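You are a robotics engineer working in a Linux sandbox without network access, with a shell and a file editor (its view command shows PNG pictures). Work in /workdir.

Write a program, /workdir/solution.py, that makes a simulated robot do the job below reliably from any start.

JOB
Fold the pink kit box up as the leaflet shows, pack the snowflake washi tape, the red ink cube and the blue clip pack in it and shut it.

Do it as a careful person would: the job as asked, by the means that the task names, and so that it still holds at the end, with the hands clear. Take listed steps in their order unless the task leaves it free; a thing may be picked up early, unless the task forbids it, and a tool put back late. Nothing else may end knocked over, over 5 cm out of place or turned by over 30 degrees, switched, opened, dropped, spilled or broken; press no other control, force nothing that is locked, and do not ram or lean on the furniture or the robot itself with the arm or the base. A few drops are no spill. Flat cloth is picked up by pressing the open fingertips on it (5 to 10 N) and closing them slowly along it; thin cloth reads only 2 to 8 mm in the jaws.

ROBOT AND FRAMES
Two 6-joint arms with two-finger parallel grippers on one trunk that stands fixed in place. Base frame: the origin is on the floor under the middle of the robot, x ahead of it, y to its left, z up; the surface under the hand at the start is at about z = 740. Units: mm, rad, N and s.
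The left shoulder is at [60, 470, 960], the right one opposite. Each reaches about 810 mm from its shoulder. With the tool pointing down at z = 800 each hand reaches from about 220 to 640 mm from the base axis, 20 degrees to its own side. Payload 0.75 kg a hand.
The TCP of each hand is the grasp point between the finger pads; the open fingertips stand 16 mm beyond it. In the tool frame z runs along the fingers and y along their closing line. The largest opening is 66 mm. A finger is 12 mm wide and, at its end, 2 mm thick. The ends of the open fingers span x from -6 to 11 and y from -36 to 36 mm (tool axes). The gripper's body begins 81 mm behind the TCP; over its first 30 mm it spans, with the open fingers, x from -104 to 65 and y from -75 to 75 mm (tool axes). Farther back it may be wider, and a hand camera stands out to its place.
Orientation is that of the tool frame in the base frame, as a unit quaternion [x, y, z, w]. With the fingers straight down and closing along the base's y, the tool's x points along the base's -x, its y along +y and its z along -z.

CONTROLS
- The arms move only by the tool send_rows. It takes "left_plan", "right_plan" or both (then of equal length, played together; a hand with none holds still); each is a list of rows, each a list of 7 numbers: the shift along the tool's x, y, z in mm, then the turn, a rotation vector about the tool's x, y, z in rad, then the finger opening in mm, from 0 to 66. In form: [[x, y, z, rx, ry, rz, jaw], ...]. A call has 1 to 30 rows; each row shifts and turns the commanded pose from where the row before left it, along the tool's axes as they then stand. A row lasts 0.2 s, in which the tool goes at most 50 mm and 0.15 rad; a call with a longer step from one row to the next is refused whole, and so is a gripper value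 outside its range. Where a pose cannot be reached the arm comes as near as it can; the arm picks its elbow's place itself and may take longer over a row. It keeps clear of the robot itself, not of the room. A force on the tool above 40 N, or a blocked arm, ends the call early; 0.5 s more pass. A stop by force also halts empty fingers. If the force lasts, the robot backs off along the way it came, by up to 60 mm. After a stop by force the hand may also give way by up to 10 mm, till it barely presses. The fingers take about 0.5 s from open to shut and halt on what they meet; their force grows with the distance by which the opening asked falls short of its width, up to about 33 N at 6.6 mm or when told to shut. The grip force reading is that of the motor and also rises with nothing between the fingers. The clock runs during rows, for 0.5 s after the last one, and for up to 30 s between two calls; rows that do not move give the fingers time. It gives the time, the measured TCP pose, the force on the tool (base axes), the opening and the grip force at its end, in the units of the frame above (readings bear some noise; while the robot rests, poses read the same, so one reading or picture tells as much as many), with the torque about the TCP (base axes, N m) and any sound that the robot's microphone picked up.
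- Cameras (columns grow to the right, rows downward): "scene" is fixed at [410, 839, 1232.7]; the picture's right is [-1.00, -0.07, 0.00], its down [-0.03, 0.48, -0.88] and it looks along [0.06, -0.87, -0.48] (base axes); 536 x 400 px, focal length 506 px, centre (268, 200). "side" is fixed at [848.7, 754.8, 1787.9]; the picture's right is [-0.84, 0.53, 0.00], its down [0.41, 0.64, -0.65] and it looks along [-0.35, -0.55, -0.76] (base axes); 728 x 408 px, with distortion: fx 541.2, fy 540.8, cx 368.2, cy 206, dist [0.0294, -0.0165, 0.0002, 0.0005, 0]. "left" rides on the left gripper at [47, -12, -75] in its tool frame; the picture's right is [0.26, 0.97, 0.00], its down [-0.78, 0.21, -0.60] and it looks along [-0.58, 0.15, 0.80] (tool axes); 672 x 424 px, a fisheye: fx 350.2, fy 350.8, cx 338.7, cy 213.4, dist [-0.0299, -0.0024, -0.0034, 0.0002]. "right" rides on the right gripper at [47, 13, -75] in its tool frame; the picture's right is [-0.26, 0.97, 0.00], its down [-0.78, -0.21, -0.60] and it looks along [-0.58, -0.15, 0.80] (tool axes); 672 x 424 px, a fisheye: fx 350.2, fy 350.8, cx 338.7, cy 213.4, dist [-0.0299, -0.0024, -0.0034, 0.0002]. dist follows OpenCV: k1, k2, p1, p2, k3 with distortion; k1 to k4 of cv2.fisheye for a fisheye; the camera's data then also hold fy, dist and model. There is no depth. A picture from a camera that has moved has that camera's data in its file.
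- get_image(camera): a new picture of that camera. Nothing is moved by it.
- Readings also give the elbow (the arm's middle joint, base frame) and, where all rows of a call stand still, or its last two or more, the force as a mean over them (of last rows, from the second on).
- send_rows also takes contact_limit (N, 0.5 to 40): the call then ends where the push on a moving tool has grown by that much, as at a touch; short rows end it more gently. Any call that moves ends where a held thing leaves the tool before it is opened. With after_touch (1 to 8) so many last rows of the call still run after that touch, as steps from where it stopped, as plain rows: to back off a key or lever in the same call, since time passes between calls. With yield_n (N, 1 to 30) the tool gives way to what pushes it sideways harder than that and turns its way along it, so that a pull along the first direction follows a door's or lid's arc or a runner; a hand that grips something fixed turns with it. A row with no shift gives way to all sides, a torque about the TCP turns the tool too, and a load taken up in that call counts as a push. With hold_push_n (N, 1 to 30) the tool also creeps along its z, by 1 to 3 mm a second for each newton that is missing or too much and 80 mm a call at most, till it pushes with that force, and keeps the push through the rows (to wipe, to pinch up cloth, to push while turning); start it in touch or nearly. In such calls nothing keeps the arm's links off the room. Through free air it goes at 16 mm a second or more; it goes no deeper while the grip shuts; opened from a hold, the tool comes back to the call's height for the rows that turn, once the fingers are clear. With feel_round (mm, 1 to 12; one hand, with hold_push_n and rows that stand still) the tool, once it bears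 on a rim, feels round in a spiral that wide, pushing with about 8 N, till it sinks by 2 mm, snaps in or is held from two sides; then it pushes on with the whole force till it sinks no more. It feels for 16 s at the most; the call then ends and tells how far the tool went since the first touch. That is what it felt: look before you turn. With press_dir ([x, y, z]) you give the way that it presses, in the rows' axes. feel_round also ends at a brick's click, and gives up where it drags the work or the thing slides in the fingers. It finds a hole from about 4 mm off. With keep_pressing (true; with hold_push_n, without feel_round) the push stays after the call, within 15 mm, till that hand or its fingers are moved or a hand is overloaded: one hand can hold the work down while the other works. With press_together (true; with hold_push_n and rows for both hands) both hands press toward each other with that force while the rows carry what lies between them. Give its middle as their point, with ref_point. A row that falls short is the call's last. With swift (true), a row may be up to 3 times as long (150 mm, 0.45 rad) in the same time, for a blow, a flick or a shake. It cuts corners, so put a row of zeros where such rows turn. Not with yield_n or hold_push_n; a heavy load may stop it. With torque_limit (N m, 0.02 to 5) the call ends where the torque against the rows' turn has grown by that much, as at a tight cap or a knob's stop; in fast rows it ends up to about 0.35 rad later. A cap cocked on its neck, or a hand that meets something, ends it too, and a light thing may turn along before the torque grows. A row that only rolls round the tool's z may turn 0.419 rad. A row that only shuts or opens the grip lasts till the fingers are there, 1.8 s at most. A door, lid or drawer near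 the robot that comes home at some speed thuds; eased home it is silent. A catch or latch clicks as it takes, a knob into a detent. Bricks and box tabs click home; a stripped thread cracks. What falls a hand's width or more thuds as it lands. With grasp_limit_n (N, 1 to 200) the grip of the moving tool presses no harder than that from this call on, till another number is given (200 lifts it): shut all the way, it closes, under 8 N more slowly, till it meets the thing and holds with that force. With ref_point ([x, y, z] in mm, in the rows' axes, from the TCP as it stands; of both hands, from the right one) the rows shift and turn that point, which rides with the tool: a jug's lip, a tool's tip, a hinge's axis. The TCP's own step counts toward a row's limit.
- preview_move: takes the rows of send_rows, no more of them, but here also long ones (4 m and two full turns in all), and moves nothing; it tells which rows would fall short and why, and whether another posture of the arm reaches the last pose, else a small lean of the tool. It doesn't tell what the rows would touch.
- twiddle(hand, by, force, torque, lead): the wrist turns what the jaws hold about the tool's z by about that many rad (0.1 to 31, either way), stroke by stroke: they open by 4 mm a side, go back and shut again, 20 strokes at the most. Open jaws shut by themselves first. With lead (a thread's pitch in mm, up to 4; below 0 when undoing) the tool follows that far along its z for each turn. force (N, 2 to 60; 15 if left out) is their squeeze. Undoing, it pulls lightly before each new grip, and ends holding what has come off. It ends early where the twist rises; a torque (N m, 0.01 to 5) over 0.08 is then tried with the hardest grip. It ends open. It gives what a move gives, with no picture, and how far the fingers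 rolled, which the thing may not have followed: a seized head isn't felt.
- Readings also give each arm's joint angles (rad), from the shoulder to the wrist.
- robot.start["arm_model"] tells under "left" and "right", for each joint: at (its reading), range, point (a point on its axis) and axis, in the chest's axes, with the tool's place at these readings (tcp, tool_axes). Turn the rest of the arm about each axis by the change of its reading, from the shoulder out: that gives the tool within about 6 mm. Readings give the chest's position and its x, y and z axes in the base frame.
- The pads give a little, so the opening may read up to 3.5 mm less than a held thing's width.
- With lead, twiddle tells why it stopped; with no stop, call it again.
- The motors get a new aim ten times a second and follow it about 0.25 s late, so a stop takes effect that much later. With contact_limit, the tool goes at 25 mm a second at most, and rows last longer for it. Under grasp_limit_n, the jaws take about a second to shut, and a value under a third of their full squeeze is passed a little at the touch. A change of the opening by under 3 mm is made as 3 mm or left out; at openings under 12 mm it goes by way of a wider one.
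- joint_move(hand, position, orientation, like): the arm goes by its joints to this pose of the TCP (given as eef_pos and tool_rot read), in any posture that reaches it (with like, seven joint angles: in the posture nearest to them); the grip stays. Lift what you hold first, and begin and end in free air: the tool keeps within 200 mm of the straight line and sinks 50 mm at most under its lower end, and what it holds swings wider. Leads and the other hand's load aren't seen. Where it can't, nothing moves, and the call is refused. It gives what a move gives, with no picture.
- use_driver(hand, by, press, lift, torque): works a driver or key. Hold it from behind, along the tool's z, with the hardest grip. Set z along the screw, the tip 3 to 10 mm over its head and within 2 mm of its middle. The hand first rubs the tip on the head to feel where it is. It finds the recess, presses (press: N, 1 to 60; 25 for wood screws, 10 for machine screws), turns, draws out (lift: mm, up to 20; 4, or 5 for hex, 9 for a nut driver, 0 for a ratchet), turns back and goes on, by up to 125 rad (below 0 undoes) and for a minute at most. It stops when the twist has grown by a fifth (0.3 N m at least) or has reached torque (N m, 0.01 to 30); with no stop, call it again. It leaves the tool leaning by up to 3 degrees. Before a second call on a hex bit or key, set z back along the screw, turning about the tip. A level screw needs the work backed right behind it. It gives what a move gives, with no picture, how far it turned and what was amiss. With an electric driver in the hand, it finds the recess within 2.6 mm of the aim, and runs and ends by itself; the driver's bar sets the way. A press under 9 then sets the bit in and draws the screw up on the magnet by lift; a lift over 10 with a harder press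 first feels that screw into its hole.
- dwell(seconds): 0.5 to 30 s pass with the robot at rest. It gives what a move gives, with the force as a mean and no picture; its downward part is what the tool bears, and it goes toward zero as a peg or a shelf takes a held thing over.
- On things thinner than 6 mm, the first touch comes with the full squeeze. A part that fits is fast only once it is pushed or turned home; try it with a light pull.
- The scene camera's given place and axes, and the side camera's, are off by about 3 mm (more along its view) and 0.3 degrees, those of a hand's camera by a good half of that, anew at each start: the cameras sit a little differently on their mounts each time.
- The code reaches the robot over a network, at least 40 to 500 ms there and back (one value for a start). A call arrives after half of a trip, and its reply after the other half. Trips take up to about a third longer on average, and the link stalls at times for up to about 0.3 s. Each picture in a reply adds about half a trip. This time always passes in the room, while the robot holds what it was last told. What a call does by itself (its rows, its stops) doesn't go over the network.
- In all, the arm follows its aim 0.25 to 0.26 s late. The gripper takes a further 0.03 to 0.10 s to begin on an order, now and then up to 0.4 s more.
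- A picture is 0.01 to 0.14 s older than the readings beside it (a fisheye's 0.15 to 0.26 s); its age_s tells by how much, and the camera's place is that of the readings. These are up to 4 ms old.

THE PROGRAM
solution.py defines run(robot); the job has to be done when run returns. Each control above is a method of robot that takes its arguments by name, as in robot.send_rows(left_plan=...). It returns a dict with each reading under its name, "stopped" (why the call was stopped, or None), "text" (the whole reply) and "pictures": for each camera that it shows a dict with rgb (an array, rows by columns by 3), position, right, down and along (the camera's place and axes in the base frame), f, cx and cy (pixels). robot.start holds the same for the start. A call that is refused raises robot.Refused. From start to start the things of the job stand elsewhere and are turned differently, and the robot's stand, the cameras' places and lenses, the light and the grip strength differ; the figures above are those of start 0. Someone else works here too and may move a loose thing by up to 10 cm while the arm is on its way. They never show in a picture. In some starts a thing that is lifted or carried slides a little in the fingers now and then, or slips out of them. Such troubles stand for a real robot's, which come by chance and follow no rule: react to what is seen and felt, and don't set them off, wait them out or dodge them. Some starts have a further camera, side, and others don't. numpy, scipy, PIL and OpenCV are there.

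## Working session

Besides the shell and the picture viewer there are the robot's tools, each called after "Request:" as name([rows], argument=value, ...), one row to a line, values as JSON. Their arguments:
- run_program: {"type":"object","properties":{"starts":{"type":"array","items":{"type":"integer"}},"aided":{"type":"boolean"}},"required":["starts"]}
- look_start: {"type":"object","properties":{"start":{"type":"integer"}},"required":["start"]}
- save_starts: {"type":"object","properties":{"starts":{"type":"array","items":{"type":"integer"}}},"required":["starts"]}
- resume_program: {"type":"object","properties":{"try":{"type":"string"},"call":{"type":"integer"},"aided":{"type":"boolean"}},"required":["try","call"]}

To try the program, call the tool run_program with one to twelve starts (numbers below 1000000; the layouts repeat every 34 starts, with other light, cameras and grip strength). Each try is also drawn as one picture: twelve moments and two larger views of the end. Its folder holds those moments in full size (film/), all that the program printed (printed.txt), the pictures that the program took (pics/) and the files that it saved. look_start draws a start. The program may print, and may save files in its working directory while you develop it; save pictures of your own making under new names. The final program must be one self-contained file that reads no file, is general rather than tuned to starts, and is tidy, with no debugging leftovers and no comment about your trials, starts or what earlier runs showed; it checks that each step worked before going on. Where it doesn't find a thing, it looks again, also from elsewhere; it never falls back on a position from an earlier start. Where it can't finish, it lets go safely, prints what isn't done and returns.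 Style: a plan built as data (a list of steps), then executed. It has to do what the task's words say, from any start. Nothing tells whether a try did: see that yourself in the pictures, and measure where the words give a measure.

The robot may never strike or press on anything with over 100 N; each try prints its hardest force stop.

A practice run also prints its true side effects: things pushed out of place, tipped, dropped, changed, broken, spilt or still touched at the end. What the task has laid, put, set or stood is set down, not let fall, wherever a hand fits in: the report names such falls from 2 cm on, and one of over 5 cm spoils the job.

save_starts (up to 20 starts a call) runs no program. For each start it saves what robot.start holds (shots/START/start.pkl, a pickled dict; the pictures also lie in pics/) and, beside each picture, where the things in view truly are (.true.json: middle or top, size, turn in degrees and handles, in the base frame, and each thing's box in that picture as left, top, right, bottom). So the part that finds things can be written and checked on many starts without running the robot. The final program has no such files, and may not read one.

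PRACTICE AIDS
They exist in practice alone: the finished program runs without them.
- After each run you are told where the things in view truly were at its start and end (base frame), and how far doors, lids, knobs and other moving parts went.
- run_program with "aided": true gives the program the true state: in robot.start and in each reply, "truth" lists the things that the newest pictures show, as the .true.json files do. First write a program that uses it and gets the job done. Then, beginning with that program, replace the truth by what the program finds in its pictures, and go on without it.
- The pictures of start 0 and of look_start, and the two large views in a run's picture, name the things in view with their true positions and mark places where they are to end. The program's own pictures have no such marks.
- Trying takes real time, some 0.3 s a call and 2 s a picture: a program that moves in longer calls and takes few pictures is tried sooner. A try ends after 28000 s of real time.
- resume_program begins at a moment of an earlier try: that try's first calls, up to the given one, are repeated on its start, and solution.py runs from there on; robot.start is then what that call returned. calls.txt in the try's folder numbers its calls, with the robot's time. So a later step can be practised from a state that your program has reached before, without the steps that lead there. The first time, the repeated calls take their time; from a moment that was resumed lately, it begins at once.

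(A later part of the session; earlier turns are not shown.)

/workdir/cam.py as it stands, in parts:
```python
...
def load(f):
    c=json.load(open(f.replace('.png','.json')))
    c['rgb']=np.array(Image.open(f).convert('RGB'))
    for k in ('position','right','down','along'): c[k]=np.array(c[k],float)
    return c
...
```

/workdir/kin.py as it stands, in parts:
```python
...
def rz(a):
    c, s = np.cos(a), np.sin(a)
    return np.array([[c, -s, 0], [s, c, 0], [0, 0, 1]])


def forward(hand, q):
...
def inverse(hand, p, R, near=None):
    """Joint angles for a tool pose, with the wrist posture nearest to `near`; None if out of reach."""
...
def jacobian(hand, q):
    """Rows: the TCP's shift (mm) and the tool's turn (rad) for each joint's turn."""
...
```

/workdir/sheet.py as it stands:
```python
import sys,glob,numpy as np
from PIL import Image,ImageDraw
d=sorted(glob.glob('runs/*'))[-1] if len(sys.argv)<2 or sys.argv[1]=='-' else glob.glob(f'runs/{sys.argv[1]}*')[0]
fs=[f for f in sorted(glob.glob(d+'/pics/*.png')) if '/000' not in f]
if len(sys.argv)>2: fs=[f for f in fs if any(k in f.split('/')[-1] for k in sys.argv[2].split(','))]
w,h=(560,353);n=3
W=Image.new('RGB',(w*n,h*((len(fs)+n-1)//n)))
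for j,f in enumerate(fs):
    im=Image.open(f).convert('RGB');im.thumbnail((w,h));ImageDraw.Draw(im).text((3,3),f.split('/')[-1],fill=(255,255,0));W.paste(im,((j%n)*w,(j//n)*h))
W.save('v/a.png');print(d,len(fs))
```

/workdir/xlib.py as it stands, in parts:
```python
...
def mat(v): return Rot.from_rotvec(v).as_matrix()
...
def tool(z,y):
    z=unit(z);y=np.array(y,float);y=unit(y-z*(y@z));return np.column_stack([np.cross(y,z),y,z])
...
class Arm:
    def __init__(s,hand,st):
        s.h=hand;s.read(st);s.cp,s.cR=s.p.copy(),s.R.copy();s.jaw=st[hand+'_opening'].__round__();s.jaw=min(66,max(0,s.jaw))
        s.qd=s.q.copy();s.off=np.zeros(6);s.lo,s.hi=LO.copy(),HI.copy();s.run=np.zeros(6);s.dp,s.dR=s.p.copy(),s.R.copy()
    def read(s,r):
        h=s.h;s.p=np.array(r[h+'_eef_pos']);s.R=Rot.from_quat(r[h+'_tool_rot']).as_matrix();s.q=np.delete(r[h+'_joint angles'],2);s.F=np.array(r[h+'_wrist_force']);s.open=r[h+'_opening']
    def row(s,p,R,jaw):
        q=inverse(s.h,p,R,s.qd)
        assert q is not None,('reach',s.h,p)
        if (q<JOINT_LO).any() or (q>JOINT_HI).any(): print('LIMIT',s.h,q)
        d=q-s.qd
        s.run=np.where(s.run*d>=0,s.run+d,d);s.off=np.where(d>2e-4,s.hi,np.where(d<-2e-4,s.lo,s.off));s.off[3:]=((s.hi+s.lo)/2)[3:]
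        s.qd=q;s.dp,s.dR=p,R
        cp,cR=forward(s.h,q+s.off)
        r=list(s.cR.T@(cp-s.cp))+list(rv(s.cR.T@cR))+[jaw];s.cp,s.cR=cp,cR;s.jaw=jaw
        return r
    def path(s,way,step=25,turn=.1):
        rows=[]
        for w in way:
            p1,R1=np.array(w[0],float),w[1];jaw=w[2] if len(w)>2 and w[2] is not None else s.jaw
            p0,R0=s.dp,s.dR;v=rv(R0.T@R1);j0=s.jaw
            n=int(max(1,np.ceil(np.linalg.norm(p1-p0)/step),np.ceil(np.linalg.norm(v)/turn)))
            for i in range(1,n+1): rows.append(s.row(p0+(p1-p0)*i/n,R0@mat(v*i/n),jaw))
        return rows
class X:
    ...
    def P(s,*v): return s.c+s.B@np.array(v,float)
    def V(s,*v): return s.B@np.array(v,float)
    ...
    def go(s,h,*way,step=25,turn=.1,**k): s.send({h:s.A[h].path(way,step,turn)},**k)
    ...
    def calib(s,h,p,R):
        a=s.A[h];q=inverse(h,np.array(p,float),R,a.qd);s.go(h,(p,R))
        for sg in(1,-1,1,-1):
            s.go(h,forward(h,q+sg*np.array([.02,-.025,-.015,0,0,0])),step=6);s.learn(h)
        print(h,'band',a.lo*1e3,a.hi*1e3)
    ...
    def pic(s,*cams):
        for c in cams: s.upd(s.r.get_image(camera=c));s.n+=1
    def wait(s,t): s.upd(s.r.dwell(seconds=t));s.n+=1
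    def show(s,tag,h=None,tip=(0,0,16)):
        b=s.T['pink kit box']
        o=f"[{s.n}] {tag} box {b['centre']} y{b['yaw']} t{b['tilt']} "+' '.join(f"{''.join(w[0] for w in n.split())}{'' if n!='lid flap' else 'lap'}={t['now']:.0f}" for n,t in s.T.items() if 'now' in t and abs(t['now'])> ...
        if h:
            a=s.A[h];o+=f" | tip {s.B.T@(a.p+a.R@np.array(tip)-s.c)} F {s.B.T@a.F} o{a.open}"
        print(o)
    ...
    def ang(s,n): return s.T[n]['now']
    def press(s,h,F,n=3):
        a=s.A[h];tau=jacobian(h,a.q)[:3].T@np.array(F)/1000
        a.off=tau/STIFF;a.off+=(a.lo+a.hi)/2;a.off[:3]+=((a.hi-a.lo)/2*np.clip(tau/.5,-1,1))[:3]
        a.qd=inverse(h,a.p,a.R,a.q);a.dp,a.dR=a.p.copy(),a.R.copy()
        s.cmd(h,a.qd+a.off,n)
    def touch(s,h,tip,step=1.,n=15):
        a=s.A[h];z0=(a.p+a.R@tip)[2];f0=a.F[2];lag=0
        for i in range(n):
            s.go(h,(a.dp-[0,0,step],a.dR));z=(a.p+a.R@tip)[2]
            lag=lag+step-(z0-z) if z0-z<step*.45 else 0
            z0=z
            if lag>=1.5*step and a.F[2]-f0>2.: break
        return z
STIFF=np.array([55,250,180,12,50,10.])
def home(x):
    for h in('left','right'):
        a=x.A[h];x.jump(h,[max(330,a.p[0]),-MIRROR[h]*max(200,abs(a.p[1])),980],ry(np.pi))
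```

Request:
run_program(starts=[1], aided=true)

```text
start 1: the program ran to its end; ended at 174 s after 96 calls; force stops 0; side effects: kit box is still touched; picture: runs/012_start1/film.png
truly, at the start (base frame, mm): pink kit box middle [335.0, 33.0, 741.0], turned -111.0 degrees; snowflake washi tape middle [296.0, -212.0, 757.0], turned 57.0 degrees; pink kit box inside top [337.0, 32.0, 743.0], turned -111.0 degrees; red ink cube middle [353.0, -267.0, 757.0], turned -135.0 degrees; blue clip pack middle [390.0, -336.0, 757.0], turned -149.0 degrees; pink kit box right side middle [300.0, -61.0, 741.0], turned to -0.0 degrees (shut 90.0, open 0.0); pink kit box right front ear middle [213.0, -28.0, 741.0], turned to -0.0 degrees (shut 90.0, open 0.0); pink kit box front wall middle [251.0, 65.0, 741.0], turned to -0.0 degrees (shut 90.0, open 0.0); pink kit box wall top middle [226.0, 75.0, 741.0], turned to -0.0 degrees (shut 90.0, open 0.0); pink kit box right back ear middle [383.0, -93.0, 741.0], turned to 0.0 degrees (shut 90.0, open 0.0); pink kit box inner wall middle [201.0, 84.0, 741.0], turned to 0.0 degrees (shut 90.0, open 0.0); pink kit box back wall middle [420.0, 0.0, 741.0], turned to -0.0 degrees (shut 90.0, open 0.0); pink kit box left side middle [371.0, 126.0, 741.0], turned to -0.0 degrees (shut 90.0, open 0.0); pink kit box left front ear middle [285.0, 159.0, 741.0], turned to -0.0 degrees (shut 90.0, open 0.0); pink kit box left back ear middle [455.0, 94.0, 741.0], turned to 0.0 degrees (shut 90.0, open 0.0); pink kit box right lid wing middle [470.0, -115.0, 741.0], turned to 0.0 degrees (shut 90.0, open 0.0)
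truly, at the end (base frame, mm): pink kit box middle [336.0, 32.0, 741.0], turned -112.0 degrees; snowflake washi tape middle [296.0, -212.0, 757.0], turned 57.0 degrees; pink kit box inside top [338.0, 32.0, 743.0], turned -112.0 degrees; red ink cube middle [353.0, -267.0, 757.0], turned -135.0 degrees; blue clip pack middle [390.0, -336.0, 757.0], turned -149.0 degrees; pink kit box right side middle [299.0, -61.0, 741.0], turned to 0.0 degrees (shut 90.0, open 0.0); pink kit box left side middle [373.0, 126.0, 742.0], turned to 0.4 degrees (shut 90.0, open 0.0); pink kit box left back ear middle [457.0, 92.0, 742.0], turned to 0.0 degrees (shut 90.0, open 0.0); pink kit box right front ear middle [214.0, -26.0, 742.0], turned to -0.0 degrees (shut 90.0, open 0.0); pink kit box right back ear middle [383.0, -94.0, 741.0], turned to 0.0 degrees (shut 90.0, open 0.0); pink kit box front wall middle [252.0, 66.0, 742.0], turned to 0.0 degrees (shut 90.0, open 0.0); pink kit box back wall middle [420.0, -1.0, 741.0], turned to 0.0 degrees (shut 90.0, open 0.0); pink kit box left front ear middle [287.0, 159.0, 742.0], turned to -0.0 degrees (shut 90.0, open 0.0); pink kit box wall top middle [227.0, 76.0, 742.0], turned to -0.0 degrees (shut 90.0, open 0.0); pink kit box inner wall middle [203.0, 85.0, 742.0], turned to -0.0 degrees (shut 90.0, open 0.0); pink kit box left lid wing middle [535.0, 50.0, 742.0], turned to 0.0 degrees (shut 90.0, open 0.0)
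truly, parts that move: pink kit box right side turns from 90 (shut) to 0 (open) degrees: -0 at the start, -0 to -0 on the way, 0 at the end; pink kit box right front ear turns from 90 (shut) to 0 (open) degrees: -0 at the start, -0 to -0 on the way, -0 at the end; pink kit box front wall turns from 90 (shut) to 0 (open) degrees: -0 at the start, -0 to -0 on the way, 0 at the end; pink kit box wall top turns from 90 (shut) to 0 (open) degrees: -0 at the start, -0 to -0 on the way, -0 at the end; pink kit box right back ear turns from 90 (shut) to 0 (open) degrees: 0 at the start, 0 to 0 on the way, 0 at the end; pink kit box inner wall turns from 90 (shut) to 0 (open) degrees: 0 at the start, 0 to 0 on the way, -0 at the end; pink kit box back wall turns from 90 (shut) to 0 (open) degrees: -0 at the start, -0 to -0 on the way, 0 at the end; pink kit box left side turns from 90 (shut) to 0 (open) degrees: -0 at the start, -0 to 4.9 on the way, 0.4 at the end
[336.0, 33.0, 741.0] y-112.0 t0 
LIMIT left [0.7 0.6 1.7 0.6 0.8 3.1]
LIMIT left [0.7 0.6 1.7 0.6 0.8 3.1]
LIMIT left [0.7 0.6 1.7 0.6 0.8 3.1]
LIMIT left [0.7 0.6 1.7 0.6 0.8 3.1]
LIMIT left [0.7 0.6 1.7 0.6 0.8 3.1]
LIMIT left [0.7 0.6 1.7 0.6 0.8 3.1]
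LIMIT left [0.7 0.6 1.7 0.6 0.8 3.1]
LIMIT left [0.8 0.6 1.7 0.6 0.8 3.1]
LIMIT left [0.8 0.6 1.7 0.6 0.8 3.1]
LIMIT left [0.8 0.6 1.6 0.6 0.8 3.1]
LIMIT left [ 0.8  0.6  1.6  0.6  0.8 -3.1]
LIMIT left [ 0.8  0.6  1.6  0.6  0.8 -3.1]
LIMIT left [ 0.8  0.6  1.6  0.6  0.8 -3.1]
LIMIT left [ 0.8  0.6  1.6  0.6  0.8 -3.1]
[89] fold120 box [336.0, 33.0, 741.0] y-112.0 t0  | tip [-87.2  10.8  33.3] F [-7.7 -3.4  1.9] o65.0
LIMIT left [ 0.8  0.6  1.6  0.6  0.8 -3.1]
LIMIT left [0.8 0.6 1.6 0.6 0.8 3.1]
LIMIT left [0.8 0.6 1.7 0.6 0.8 3.1]
LIMIT left [0.7 0.6 1.7 0.6 0.8 3.1]
LIMIT left [0.7 0.6 1.7 0.6 0.8 3.1]
LIMIT left [0.7 0.6 1.7 0.6 0.8 3.1]
[90] rel box [336.0, 33.0, 741.0] y-112.0 t0  | tip [-123.     4.9   14.4] F [0.6 0.4 1.2] o66.0
[91] wait box [336.0, 33.0, 741.0] y-112.0 t0 
LIMIT left [0.7 0.6 1.7 0.6 0.8 3.1]
LIMIT left [0.7 0.6 1.7 0.6 0.8 3.1]
LIMIT left [0.7 0.6 1.7 0.6 0.8 3.1]
LIMIT left [0.7 0.6 1.7 0.6 0.8 3.1]
LIMIT left [0.7 0.6 1.7 0.6 0.8 3.1]
LIMIT left [0.7 0.6 1.7 0.6 0.8 3.1]
LIMIT left [0.7 0.6 1.7 0.6 0.8 3.1]
LIMIT left [0.8 0.6 1.7 0.6 0.8 3.1]
LIMIT left [0.8 0.6 1.7 0.6 0.8 3.1]
LIMIT left [0.8 0.6 1.6 0.6 0.8 3.1]
LIMIT left [ 0.8  0.6  1.6  0.6  0.8 -3.1]
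LIMIT left [ 0.8  0.6  1.6  0.6  0.8 -3.1]
LIMIT left [ 0.8  0.6  1.6  0.6  0.8 -3.1]
LIMIT left [ 0.8  0.6  1.6  0.6  0.8 -3.1]
LIMIT left [ 0.8  0.6  1.6  0.6  0.8 -3.1]
LIMIT left [ 0.8  0.6  1.6  0.6  0.8 -3.1]
LIMIT left [ 0.8  0.6  1.6  0.6  0.8 -3.1]
LIMIT left [ 0.8  0.7  1.6  0.6  0.8 -3.1]
LIMIT left [ 0.8  0.7  1.6  0.6  0.8 -3.1]
LIMIT left [ 0.8  0.7  1.6  0.6  0.8 -3.1]
[92] fold150 box [336.0, 32.0, 741.0] y-112.0 t0  | tip [-87.2  11.1  31. ] F [-8.5 -4.2  2.8] o65.0
LIMIT left [ 0.8  0.7  1.6  0.6  0.8 -3.1]
LIMIT left [ 0.8  0.6  1.6  0.6  0.8 -3.1]
LIMIT left [ 0.8  0.6  1.6  0.6  0.8 -3.1]
LIMIT left [ 0.8  0.6  1.6  0.6  0.8 -3.1]
LIMIT left [0.8 0.6 1.6 0.6 0.8 3.1]
LIMIT left [0.8 0.6 1.7 0.6 0.8 3.1]
LIMIT left [0.7 0.6 1.7 0.6 0.8 3.1]
LIMIT left [0.7 0.6 1.7 0.6 0.8 3.1]
LIMIT left [0.7 0.6 1.7 0.6 0.8 3.1]
[93] rel box [336.0, 32.0, 741.0] y-112.0 t0  | tip [-136.     4.1   23.8] F [-0.8 -0.3  1.2] o66.0
[94] wait box [336.0, 32.0, 741.0] y-112.0 t0 
[96] wait box [336.0, 32.0, 741.0] y-112.0 t0
```

```bash
cd /workdir; grep -v LIMIT runs/012_start1/printed.txt | sed 's/box \[[^]]*\] //' | head -52; python3 sheet.py
```

```text
left band [ -6.6 -30.6 -16.9   1.   -2.4  -4. ] [ 7.3 -6.3  3.   9.   4.6  6. ]
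right band [ -6.6 -31.5 -19.   -5.2  -2.5  -5.6] [ 7.2 -7.7 -3.1  2.8  4.5  4.4]
[22] touch y-111.0 t0  | tip [49.6 -2.7  2.1] F [ 5.8 -0.7  6.8] o0.0
[23] hold y-111.0 t0  | tip [49.6 -2.6  2.1] F [-3.  -0.8 16.1] o0.0
[36] touch y-111.0 t0  | tip [-131.9    2.3   -5. ] F [-0.3 -4.6  5. ] o65.5
[38] hover y-111.0 t0  | tip [-131.4    1.7   -4.3] F [-0.6 -2.   2.6] o66.0
[39] u-124 y-111.0 t0  | tip [-123.7    1.5   -4.5] F [ 0.3 -2.2  1.1] o66.0
[40] u-116 y-111.0 t0  | tip [-118.9    2.6   -4.7] F [-1.6 -2.   1.2] o66.0
[42] z2 y-111.0 t0  | tip [-118.9   -1.4   -4.3] F [-1.7  1.9 -2. ] o66.0
[43] z4 y-111.0 t0  | tip [-118.3   -1.    -3.1] F [-1.3  2.2 -1.9] o66.0
[44] z7 y-111.0 t0  | tip [-114.    -1.8   -0.3] F [ 0.4  1.4 -1.9] o66.0
[56] touch y-111.0 t0  | tip [-130.     1.7   -4.2] F [-1.  -3.7  4.2] o65.8
[58] hover y-111.0 t0  | tip [-130.7    2.    -3. ] F [-0.  -3.   1.8] o66.0
[59] u-124 y-111.0 t0  | tip [-127.9    2.3   -4.3] F [-3.1 -4.4  6. ] o65.8
[60] u-116 y-111.0 t0  | tip [-120.4    2.5   -4.2] F [-1.6 -2.6  2.3] o66.0
[62] z2 y-111.0 t0  | tip [-120.4    4.3   -3.4] F [-2.3  0.1 -2.8] o66.0
[63] z4 y-111.0 t0  | tip [-113.8    2.7   -0.4] F [-0.5  0.7 -1.8] o66.0
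[64] z7 y-111.0 t0  | tip [-113.1    4.4    3.4] F [ 0.4  2.2 -2.8] o66.0
[74] touch y-111.0 t0  | tip [-129.9    0.9   -2.7] F [-2.6 -5.   5.6] o66.0
[76] hover y-111.0 t0  | tip [-129.4   -0.    -2.5] F [ 0.  -2.6  1.1] o66.0
[77] u-124 y-111.0 t0  | tip [-123.3    1.4   -1.9] F [-1.5 -2.2  1.5] o66.0
[78] u-116 y-111.0 t0  | tip [-123.     3.3   -2.9] F [-4.6 -4.   1.4] o66.0
[80] z2 y-111.0 t0  | tip [-123.2    4.2   -2.6] F [-4.  -0.2 -3.2] o66.0
[81] z4 y-111.0 t0 ls=2 | tip [-123.     4.5   -1.1] F [-4.2 -0.1 -1.4] o66.0
[82] z7 y-111.0 t0 ls=5 | tip [-122.5    4.8    1.2] F [-3.2  0.8 -2.9] o66.0
[83] fold45 y-112.0 t0  | tip [-102.    -0.9   21.3] F [ 0.3 -0.1 -1.9] o66.0
[84] rel y-112.0 t0  | tip [-111.7   -1.1    6.2] F [-0.   1.2  2.6] o66.0
[85] wait y-112.0 t0 
[86] fold90 y-112.0 t0  | tip [-90.3   0.9  29.6] F [-0.2 -0.7 -1.9] o66.0
[87] rel y-112.0 t0  | tip [-123.2    3.7   15.1] F [-1.   0.7  1.2] o66.0
[88] wait y-112.0 t0 
[89] fold120 y-112.0 t0  | tip [-87.2  10.8  33.3] F [-7.7 -3.4  1.9] o65.0
[90] rel y-112.0 t0  | tip [-123.     4.9   14.4] F [0.6 0.4 1.2] o66.0
[91] wait y-112.0 t0 
[92] fold150 y-112.0 t0  | tip [-87.2  11.1  31. ] F [-8.5 -4.2  2.8] o65.0
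[93] rel y-112.0 t0  | tip [-136.     4.1   23.8] F [-0.8 -0.3  1.2] o66.0
[94] wait y-112.0 t0 
[96] wait y-112.0 t0 
runs/012_start1 4
```

View /workdir/v/a.png

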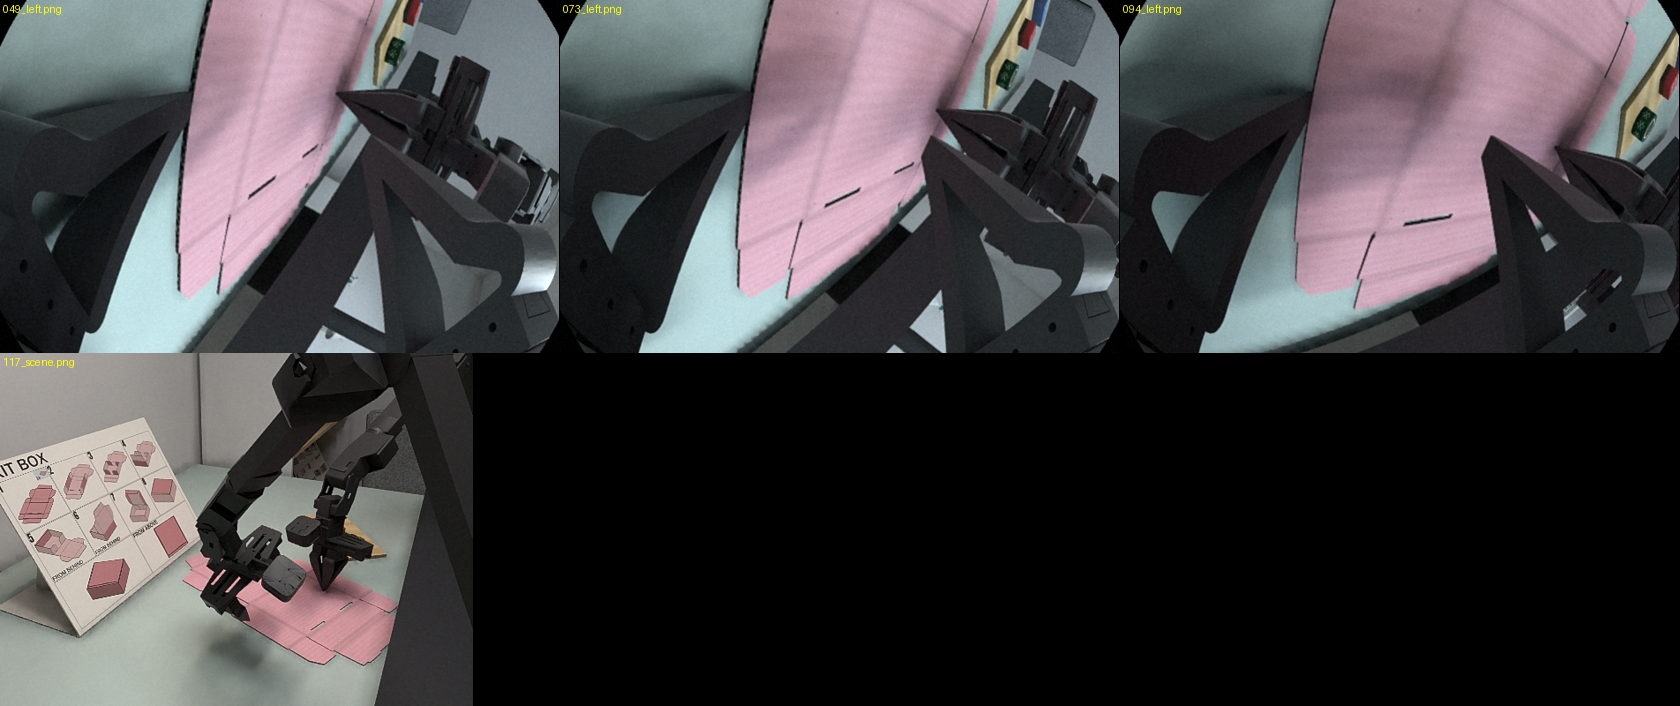

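```bash
cd /workdir
python3 - <<'E'
s=open('xlib.py').read()
s=s.replace("def row(s,p,R,jaw):","def row(s,p,R,jaw,F=None):")
s=s.replace("        cp,cR=forward(s.h,q+s.off)\n","        s.push=np.zeros(3) if F is None else np.array(F,float)\n        cp,cR=forward(s.h,q+s.off+jacobian(s.h,q)[:3].T@s.push/1000/STIFF)\n")
s=s.replace("s.run=np.zeros(6);","s.run=np.zeros(6);s.push=np.zeros(3);")
s=s.replace("j0=s.jaw\n","j0=s.jaw;F0=s.push;F1=np.array(w[3],float) if len(w)>3 else np.zeros(3)\n")
s=s.replace("R0@mat(v*i/n),jaw))","R0@mat(v*i/n),jaw,F0+(F1-F0)*i/n))")
s=s.replace("print('LIMIT',s.h,q)","raise RuntimeError(('LIMIT',s.h,q))")
open('xlib.py','w').write(s)
E
cat > exp4.py <<'E'
def run(robot):
    x=X(robot);L,Rr=x.A['left'],x.A['right']
    Rh=tool(x.V(-np.sin(.15),0,-np.cos(.15)),x.V(0,-1,0))
    if abs(inverse('right',x.P(50,0,3)-Rh[:,2]*16,Rh)[5])>2: Rh=Rh@rz(np.pi)
    hold=lambda z:(x.P(55,0,z)-Rh[:,2]*16,Rh)
    home(x);x.go('right',(*hold(120),0),step=35,turn=.13)
    tip=np.array([0,34,16.])
    def at(u,z,lean,F=(0,0,0),v=0):
        lean=np.radians(lean);R=tool(x.V(np.sin(lean),0,-np.cos(lean)),x.V(-1,0,-1))
        return x.P(u,v,z)-R@tip,R,66,x.V(*F)
    lean=25
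    x.go('left',at(-140,80,lean),step=35,turn=.13);x.calib('left',*at(-140,50,lean)[:2]);x.calib('right',*hold(50))
    x.go('right',hold(12),step=15);x.touch('right',np.array([0,0,16]),2)
    x.press('right',[0,0,-12]);x.show('hold','right')
    for f in (6,10):
        x.go('left',at(-131,25,lean),at(-131,2,lean),step=12)
        z0=x.touch('left',tip,.8)-740;x.show('touch','left',tip)
        x.go('left',at(-133,z0+6,lean),step=3);x.go('left',at(-131,z0+.7,lean),step=2)
        x.go('left',at(-120,z0+.7,lean),step=1.5);x.show(f'edge','left',tip)
        u0=(x.B.T@(L.p+L.R@tip-x.c))[0]
        cs=lambda t:(np.cos(np.radians(t)),np.sin(np.radians(t)))
        arc=lambda t,r,f=0:at(u0+47.5-r*cs(t)[0],z0+.7+r*cs(t)[1],lean,(f*cs(t)[0],0,-f*cs(t)[1]))
        for t0,t1 in((0,8),(8,20),(20,35),(35,50)):
            x.go('left',*[arc(t,47.5,f) for t in np.arange(t0,t1+.1,1)]);x.show(f'lift{t1}','left',tip)
        x.go('left',arc(48,60),step=3);x.show('rel','left',tip)
        if x.ang('left side')>3: break
    x.pic('left')
    if x.ang('left side')>5:
        lean=45
        x.go('left',arc(5,62),step=10);x.go('left',arc(2,56),arc(3,36),step=5);x.show('under','left',tip)
        for top in(60,90,120,150):
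            x.go('left',*[arc(t,36) for t in np.arange(10 if top==60 else 30,top+1,5)],step=8);x.show(f'fold{top}','left',tip)
            x.go('left',*[arc(t,36) for t in np.arange(top-10,10,-10)],step=8);x.show(f'rel','left',tip)
            x.wait(5);x.show('wait')
        x.pic('scene');x.wait(30);x.show('wait')
    pickle.dump(x.log,open('log.pkl','wb'))
E
sed -i "s/box {b\['centre'\]} y{b\['yaw'\]} t{b\['tilt'\]} /box {b['centre'][0]:.0f},{b['centre'][1]:.0f},{b['centre'][2]-740:.0f} y{b['yaw']:.0f} t{b['tilt']} /" xlib.py
cat kin.py xlib.py exp4.py > solution.py
```

```text
(no output)
```

Request:
run_program(starts=[1], aided=true)

```text
start 1: the program ran to its end; ended at 171 s after 76 calls; force stops 0; side effects: kit box is still touched; picture: runs/013_start1/film.png
truly, at the start (base frame, mm): pink kit box middle [335.0, 33.0, 741.0], turned -111.0 degrees; snowflake washi tape middle [296.0, -212.0, 757.0], turned 57.0 degrees; pink kit box inside top [337.0, 32.0, 743.0], turned -111.0 degrees; red ink cube middle [353.0, -267.0, 757.0], turned -135.0 degrees; blue clip pack middle [390.0, -336.0, 757.0], turned -149.0 degrees; pink kit box right side middle [300.0, -61.0, 741.0], turned to -0.0 degrees (shut 90.0, open 0.0); pink kit box right front ear middle [213.0, -28.0, 741.0], turned to -0.0 degrees (shut 90.0, open 0.0); pink kit box front wall middle [251.0, 65.0, 741.0], turned to -0.0 degrees (shut 90.0, open 0.0); pink kit box wall top middle [226.0, 75.0, 741.0], turned to -0.0 degrees (shut 90.0, open 0.0); pink kit box right back ear middle [383.0, -93.0, 741.0], turned to 0.0 degrees (shut 90.0, open 0.0); pink kit box inner wall middle [201.0, 84.0, 741.0], turned to 0.0 degrees (shut 90.0, open 0.0); pink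 kit box back wall middle [420.0, 0.0, 741.0], turned to -0.0 degrees (shut 90.0, open 0.0); pink kit box left side middle [371.0, 126.0, 741.0], turned to -0.0 degrees (shut 90.0, open 0.0); pink kit box left front ear middle [285.0, 159.0, 741.0], turned to -0.0 degrees (shut 90.0, open 0.0); pink kit box left back ear middle [455.0, 94.0, 741.0], turned to 0.0 degrees (shut 90.0, open 0.0); pink kit box right lid wing middle [470.0, -115.0, 741.0], turned to 0.0 degrees (shut 90.0, open 0.0)
truly, at the end (base frame, mm): pink kit box middle [333.0, 27.0, 741.0], turned -110.0 degrees; snowflake washi tape middle [296.0, -212.0, 757.0], turned 57.0 degrees; pink kit box inside top [335.0, 26.0, 743.0], turned -110.0 degrees; red ink cube middle [353.0, -267.0, 757.0], turned -135.0 degrees; blue clip pack middle [390.0, -336.0, 757.0], turned -149.0 degrees; pink kit box left side middle [362.0, 107.0, 763.0], turned to 67.9 degrees (shut 90.0, open 0.0); pink kit box right side middle [299.0, -67.0, 742.0], turned to 1.0 degrees (shut 90.0, open 0.0); pink kit box left back ear middle [447.0, 77.0, 763.0], turned to -0.8 degrees (shut 90.0, open 0.0); pink kit box right back ear middle [383.0, -98.0, 742.0], turned to 0.0 degrees (shut 90.0, open 0.0); pink kit box left front ear middle [276.0, 139.0, 763.0], turned to -0.8 degrees (shut 90.0, open 0.0); pink kit box right front ear middle [212.0, -35.0, 742.0], turned to 0.0 degrees (shut 90.0, open 0.0); pink kit box front wall middle [248.0, 58.0, 742.0], turned to 0.0 degrees (shut 90.0, open 0.0); pink kit box back wall middle [418.0, -4.0, 742.0], turned to 0.0 degrees (shut 90.0, open 0.0); pink kit box wall top middle [223.0, 67.0, 742.0], turned to -0.0 degrees (shut 90.0, open 0.0); pink kit box inner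 wall middle [198.0, 76.0, 742.0], turned to -0.0 degrees (shut 90.0, open 0.0); pink kit box left lid wing middle [531.0, 50.0, 742.0], turned to 0.0 degrees (shut 90.0, open 0.0)
truly, parts that move: pink kit box right side turns from 90 (shut) to 0 (open) degrees: -0 at the start, -0 to 1 on the way, 1 at the end; pink kit box right front ear turns from 90 (shut) to 0 (open) degrees: -0 at the start, -0 to -0 on the way, 0 at the end; pink kit box front wall turns from 90 (shut) to 0 (open) degrees: -0 at the start, -0 to 0.1 on the way, 0 at the end; pink kit box wall top turns from 90 (shut) to 0 (open) degrees: -0 at the start, -0 to -0 on the way, -0 at the end; pink kit box right back ear turns from 90 (shut) to 0 (open) degrees: 0 at the start, 0 to 0 on the way, 0 at the end; pink kit box inner wall turns from 90 (shut) to 0 (open) degrees: 0 at the start, 0 to 0 on the way, -0 at the end; pink kit box back wall turns from 90 (shut) to 0 (open) degrees: -0 at the start, -0 to 0.3 on the way, 0 at the end; pink kit box left side turns from 90 (shut) to 0 (open) degrees: -0 at the start, -0 to 134.5 on the way, 67.9 at the end
[33] touch box 336,33,1 y-111 t0  | tip [-131.5    2.1   -2.8] F [-2.6 -3.7  4.8] o66.0
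[36] edge box 336,33,1 y-111 t0  | tip [-123.1    2.3   -2.8] F [-2.5 -4.3  1.3] o66.0
[37] lift8 box 334,30,2 y-110 t0 ls=8 | tip [-122.     2.5    3.1] F [-7.2  2.4 -3.3] o66.0
[38] lift20 box 333,29,1 y-110 t0 lfe=1 | tip [-94.3  -9.4  15.5] F [ 0.1 -0.2 -2. ] o66.0
[39] lift35 box 333,29,1 y-110 t0 lfe=1 | tip [-95.5  -8.4  24.4] F [-0.8 -0.1 -1.9] o66.0
[40] lift50 box 333,29,1 y-110 t0 lfe=1 | tip [-92.2  -7.3  31.8] F [-0.7 -0.9 -1.9] o66.0
[41] rel box 333,29,1 y-110 t0 lfe=1 | tip [-113.    -0.7   42.7] F [ 1.6  2.2 -2. ] o66.0
[51] touch box 333,30,1 y-110 t0 lfe=1 | tip [-129.8    1.7   -2.6] F [-1.1 -4.2  5. ] o66.0
[54] edge box 333,30,1 y-110 t0 lfe=1 | tip [-122.8    3.    -1.9] F [-2.2 -2.4  0.6] o66.0
[55] lift8 box 332,26,1 y-110 t0 ls=10 lfe=1 | tip [-121.9    3.3    6.4] F [-13.8   2.8  -2.3] o66.0
[56] lift20 box 332,25,1 y-110 t0 ls=22 lfe=1 | tip [-119.6    4.1   16.1] F [-16.   0.   0.] o66.0
[57] lift35 box 332,25,1 y-110 t0 ls=42 lfe=1 | tip [-110.4    4.3   29.3] F [-13.1  -0.7   5.3] o66.0
[58] lift50 box 332,25,1 y-110 t0 ls=56 lfe=1 | tip [-100.8    3.4   37.5] F [-5.8  2.7  2.8] o66.0
[59] rel box 332,25,1 y-110 t0 ls=24 lfe=1 | tip [-114.1    0.2   44.2] F [ 1.4  3.4 -1.6] o66.0
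[62] under box 332,25,1 y-110 t0 ls=24 lfe=1 | tip [-109.2    1.3    0.8] F [-0.5 -2.   0.5] o66.0
[63] fold60 box 332,26,2 y-110 t1 rs=1 ls=52 lfe=1 | tip [-98.6   2.9  26.3] F [-2.2 -0.4 -4.3] o66.0
[64] rel box 332,26,1 y-110 t0 rs=1 ls=29 lfe=1 | tip [-108.5    0.5    9.8] F [-0.4 -0.1  0.1] o66.0
[65] wait box 332,26,1 y-110 t0 rs=1 ls=28 lfe=1
[66] fold90 box 333,26,1 y-110 t0 rs=1 ls=80 lfe=1 | tip [-82.2   0.6  30.8] F [-4.7 -4.8  1.9] o66.0
[67] rel box 333,26,1 y-110 t0 rs=1 ls=38 lfe=1 | tip [-105.8   -0.7   10.2] F [-0.3 -0.1  1.8] o66.0
[68] wait box 333,26,1 y-110 t0 rs=1 ls=38 lfe=1
[69] fold120 box 333,26,1 y-110 t0 rs=1 ls=108 lfe=1 | tip [-65.    5.8  30.1] F [-4.3 -2.2  3.3] o66.0
[70] rel box 333,26,1 y-110 t0 rs=1 ls=54 lfe=1 | tip [-106.7    0.8   11.8] F [ 0.1 -0.1  0.6] o66.0
[71] wait box 333,26,1 y-110 t0 rs=1 ls=54 lfe=1
[72] fold150 box 333,26,1 y-110 t0 rs=1 ls=134 | tip [-53.7   9.4  18.7] F [-7.3 -4.9  5.9] o65.0
[73] rel box 333,26,1 y-110 t0 rs=1 ls=68 lfe=-1 lbe=-1 | tip [-107.3    0.8   11.1] F [-0.5  0.3 -0.1] o66.0
[74] wait box 333,26,1 y-110 t0 rs=1 ls=68 lfe=-1 lbe=-1
[76] wait box 333,27,1 y-110 t0 rs=1 ls=68 lfe=-1 lbe=-1
```

```bash
cd /workdir
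cat > exp5.py <<'E'
def run(robot):
    x=X(robot);L,Rr=x.A['left'],x.A['right']
    log=pickle.load(open('/workdir/runs/013_start1/log.pkl','rb'))
    for h,a in x.A.items(): a.cp,a.cR=log[-1][h][:2]
    L.lo=np.array([-6.6,-30.6,-16.9,1,-2.4,-4])/1e3;L.hi=np.array([7.3,-6.3,3,9,4.6,6])/1e3;Rr.jaw=0
    x.pic('scene')
    tip=np.array([0,34,16.]);lean=45;u0=-122.8;z0=-2.6
    def at(u,z,lean,F=(0,0,0),v=0):
        lean=np.radians(lean);R=tool(x.V(np.sin(lean),0,-np.cos(lean)),x.V(-1,0,-1))
        return x.P(u,v,z)-R@tip,R,66,x.V(*F)
    cs=lambda t:(np.cos(np.radians(t)),np.sin(np.radians(t)))
    arc=lambda t,r,f=0:at(u0+47.5-r*cs(t)[0],z0+.7+r*cs(t)[1],lean,(f*cs(t)[1],0,f*cs(t)[0]))
    for top,hold,f in((150,10,0),(150,30,0),(160,1,5),(170,1,10),(170,20,15)):
        x.go('left',*[arc(t,38,f*(t>100)) for t in np.arange(30,top+1,10)],step=10);x.show(f'fold{top}','left',tip)
        x.wait(hold);x.show('held','left',tip)
        if f==10: x.pic('scene','side','right')
        x.go('left',*[arc(t,38) for t in np.arange(top-10,30,-10)],step=10);x.show(f'rel','left',tip)
        x.wait(5);x.show('wait')
E
cat kin.py xlib.py exp5.py > solution.py
```

```text
(no output)
```

Request:
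resume_program(try="runs/013_start1", call=76, aided=true)

```text
start 1: the program crashed; ended at 264 s after 21 calls; force stops 0; side effects: kit box is still touched; picture: runs/014_start1/film.png
truly, at the start (base frame, mm): pink kit box middle [335.0, 33.0, 741.0], turned -111.0 degrees; snowflake washi tape middle [296.0, -212.0, 757.0], turned 57.0 degrees; pink kit box inside top [337.0, 32.0, 743.0], turned -111.0 degrees; red ink cube middle [353.0, -267.0, 757.0], turned -135.0 degrees; blue clip pack middle [390.0, -336.0, 757.0], turned -149.0 degrees; pink kit box right side middle [300.0, -61.0, 741.0], turned to -0.0 degrees (shut 90.0, open 0.0); pink kit box right front ear middle [213.0, -28.0, 741.0], turned to -0.0 degrees (shut 90.0, open 0.0); pink kit box front wall middle [251.0, 65.0, 741.0], turned to -0.0 degrees (shut 90.0, open 0.0); pink kit box wall top middle [226.0, 75.0, 741.0], turned to -0.0 degrees (shut 90.0, open 0.0); pink kit box right back ear middle [383.0, -93.0, 741.0], turned to 0.0 degrees (shut 90.0, open 0.0); pink kit box inner wall middle [201.0, 84.0, 741.0], turned to 0.0 degrees (shut 90.0, open 0.0); pink kit box back wall middle [420.0, 0.0, 741.0], turned to -0.0 degrees (shut 90.0, open 0.0); pink kit box left side middle [371.0, 126.0, 741.0], turned to -0.0 degrees (shut 90.0, open 0.0); pink kit box left front ear middle [285.0, 159.0, 741.0], turned to -0.0 degrees (shut 90.0, open 0.0); pink kit box left back ear middle [455.0, 94.0, 741.0], turned to 0.0 degrees (shut 90.0, open 0.0); pink kit box right lid wing middle [470.0, -115.0, 741.0], turned to 0.0 degrees (shut 90.0, open 0.0)
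truly, at the end (base frame, mm): pink kit box middle [334.0, 26.0, 741.0], turned -111.0 degrees; snowflake washi tape middle [296.0, -212.0, 757.0], turned 57.0 degrees; pink kit box inside top [336.0, 25.0, 743.0], turned -111.0 degrees; red ink cube middle [353.0, -267.0, 757.0], turned -135.0 degrees; blue clip pack middle [390.0, -336.0, 757.0], turned -149.0 degrees; pink kit box left side middle [362.0, 98.0, 765.0], turned to 88.9 degrees (shut 90.0, open 0.0); pink kit box right side middle [299.0, -68.0, 742.0], turned to 1.0 degrees (shut 90.0, open 0.0); pink kit box left back ear middle [447.0, 78.0, 765.0], turned to -26.1 degrees (shut 90.0, open 0.0); pink kit box left front ear middle [282.0, 142.0, 765.0], turned to -26.1 degrees (shut 90.0, open 0.0); pink kit box right back ear middle [383.0, -99.0, 742.0], turned to 0.0 degrees (shut 90.0, open 0.0); pink kit box right front ear middle [212.0, -35.0, 742.0], turned to 0.0 degrees (shut 90.0, open 0.0); pink kit box front wall middle [250.0, 58.0, 742.0], turned to 0.0 degrees (shut 90.0, open 0.0); pink kit box back wall middle [419.0, -6.0, 742.0], turned to 0.0 degrees (shut 90.0, open 0.0); pink kit box wall top middle [225.0, 67.0, 742.0], turned to -0.0 degrees (shut 90.0, open 0.0); pink kit box inner wall middle [200.0, 77.0, 742.0], turned to -0.0 degrees (shut 90.0, open 0.0); pink kit box right lid wing middle [469.0, -121.0, 742.0], turned to 0.0 degrees (shut 90.0, open 0.0)
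truly, parts that move: pink kit box right side turns from 90 (shut) to 0 (open) degrees: -0 at the start, -0 to 1 on the way, 1 at the end; pink kit box right front ear turns from 90 (shut) to 0 (open) degrees: -0 at the start, -0 to -0 on the way, 0 at the end; pink kit box front wall turns from 90 (shut) to 0 (open) degrees: -0 at the start, -0 to 0.1 on the way, 0 at the end; pink kit box wall top turns from 90 (shut) to 0 (open) degrees: -0 at the start, -0 to -0 on the way, -0 at the end; pink kit box right back ear turns from 90 (shut) to 0 (open) degrees: 0 at the start, 0 to 0 on the way, 0 at the end; pink kit box inner wall turns from 90 (shut) to 0 (open) degrees: 0 at the start, 0 to 0 on the way, -0 at the end; pink kit box back wall turns from 90 (shut) to 0 (open) degrees: -0 at the start, -0 to 0.3 on the way, 0 at the end; pink kit box left side turns from 90 (shut) to 0 (open) degrees: -0 at the start, -0 to 153.5 on the way, 88.9 at the end
y-110 t0 ls=135 rs=1 lbe=-1 lfe=-1 | tip [-53.6  10.7  19.5] F [-8.1 -3.7  5. ] o65.0
[4] rel box 333,27,1 y-110 t0 ls=80 rs=1 lbe=-1 lfe=-1 | tip [-103.3    0.1   22.9] F [-0.   0.4  1.1] o66.0
[5] wait box 333,27,1 y-110 t0 ls=80 rs=1 lbe=-1 lfe=-1
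[6] fold150 box 333,27,1 y-110 t0 ls=133 rs=1 lbe=-1 lfe=-1 | tip [-53.5   9.2  19.5] F [-7.9 -3.5  4.1] o65.0
[7] held box 334,26,1 y-111 t0 ls=135 rs=1 lbe=-1 lfe=-1 | tip [-54.2   6.9  19.5] F [-7.8 -3.6  4.1] o65.0
[8] rel box 334,26,1 y-111 t0 ls=80 rs=1 lbe=-1 lfe=-1 | tip [-103.1   -0.9   23.2] F [ 1.2 -0.9  1.1] o66.0
[9] wait box 334,26,1 y-111 t0 ls=80 rs=1 lbe=-1 lfe=-1
[10] fold160 box 334,26,1 y-111 t0 ls=143 rs=1 lbe=-16 lfe=-16 | tip [-50.    4.3  15.4] F [-12.9  -8.6  17.8] o64.7
[11] held box 334,26,1 y-111 t0 ls=147 rs=1 lbe=-28 lfe=-28 | tip [-50.    4.3  15.4] F [-12.9  -8.6  17.8] o64.7
[12] rel box 334,26,1 y-111 t0 ls=84 rs=1 lbe=-10 lfe=-10 | tip [-103.4   -1.2   21.9] F [0.9 0.7 1.3] o66.0
[13] wait box 334,26,1 y-111 t0 ls=84 rs=1 lbe=-10 lfe=-10
[14] fold170 box 334,26,1 y-111 t0 ls=149 rs=1 lbe=-33 lfe=-33 | tip [-48.2   1.4  12.5] F [-12.8 -11.4  28.1] o64.2
[15] held box 334,26,1 y-111 t0 ls=154 rs=1 lbe=-54 lfe=-54 | tip [-48.2   1.4  12.5] F [-12.8 -11.4  28.1] o64.2
[19] rel box 334,26,1 y-111 t0 ls=89 rs=1 lbe=-26 lfe=-26 | tip [-103.1   -1.8   22.2] F [ 0.1 -0.8  0.7] o66.0
[20] wait box 334,26,1 y-111 t0 ls=89 rs=1 lbe=-26 lfe=-26
Traceback (most recent call last):
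  File "solution.py", line 198, in run
    x.go('left',*[arc(t,38,f*(t>100)) for t in np.arange(30,top+1,10)],step=10);x.show(f'fold{top}','left',tip)
    ~~~~^^^^^^^^^^^^^^^^^^^^^^^^^^^^^^^^^^^^^^^^^^^^^^^^^^^^^^^^^^^^^^^^^^^^^^^
  File "solution.py", line 122, in go
    def go(s,h,*way,step=25,turn=.1,**k): s.send({h:s.A[h].path(way,step,turn)},**k)
                                          ~~~~~~^^^^^^^^^^^^^^^^^^^^^^^^^^^^^^^^^^^^
  File "solution.py", line 113, in send
    r=s.r.send_rows(**{h+'_plan':v[i:i+30] for h,v in plans.items()},**k);s.n+=1
Refused: row 9 steps farther than a row can; nothing moved
```

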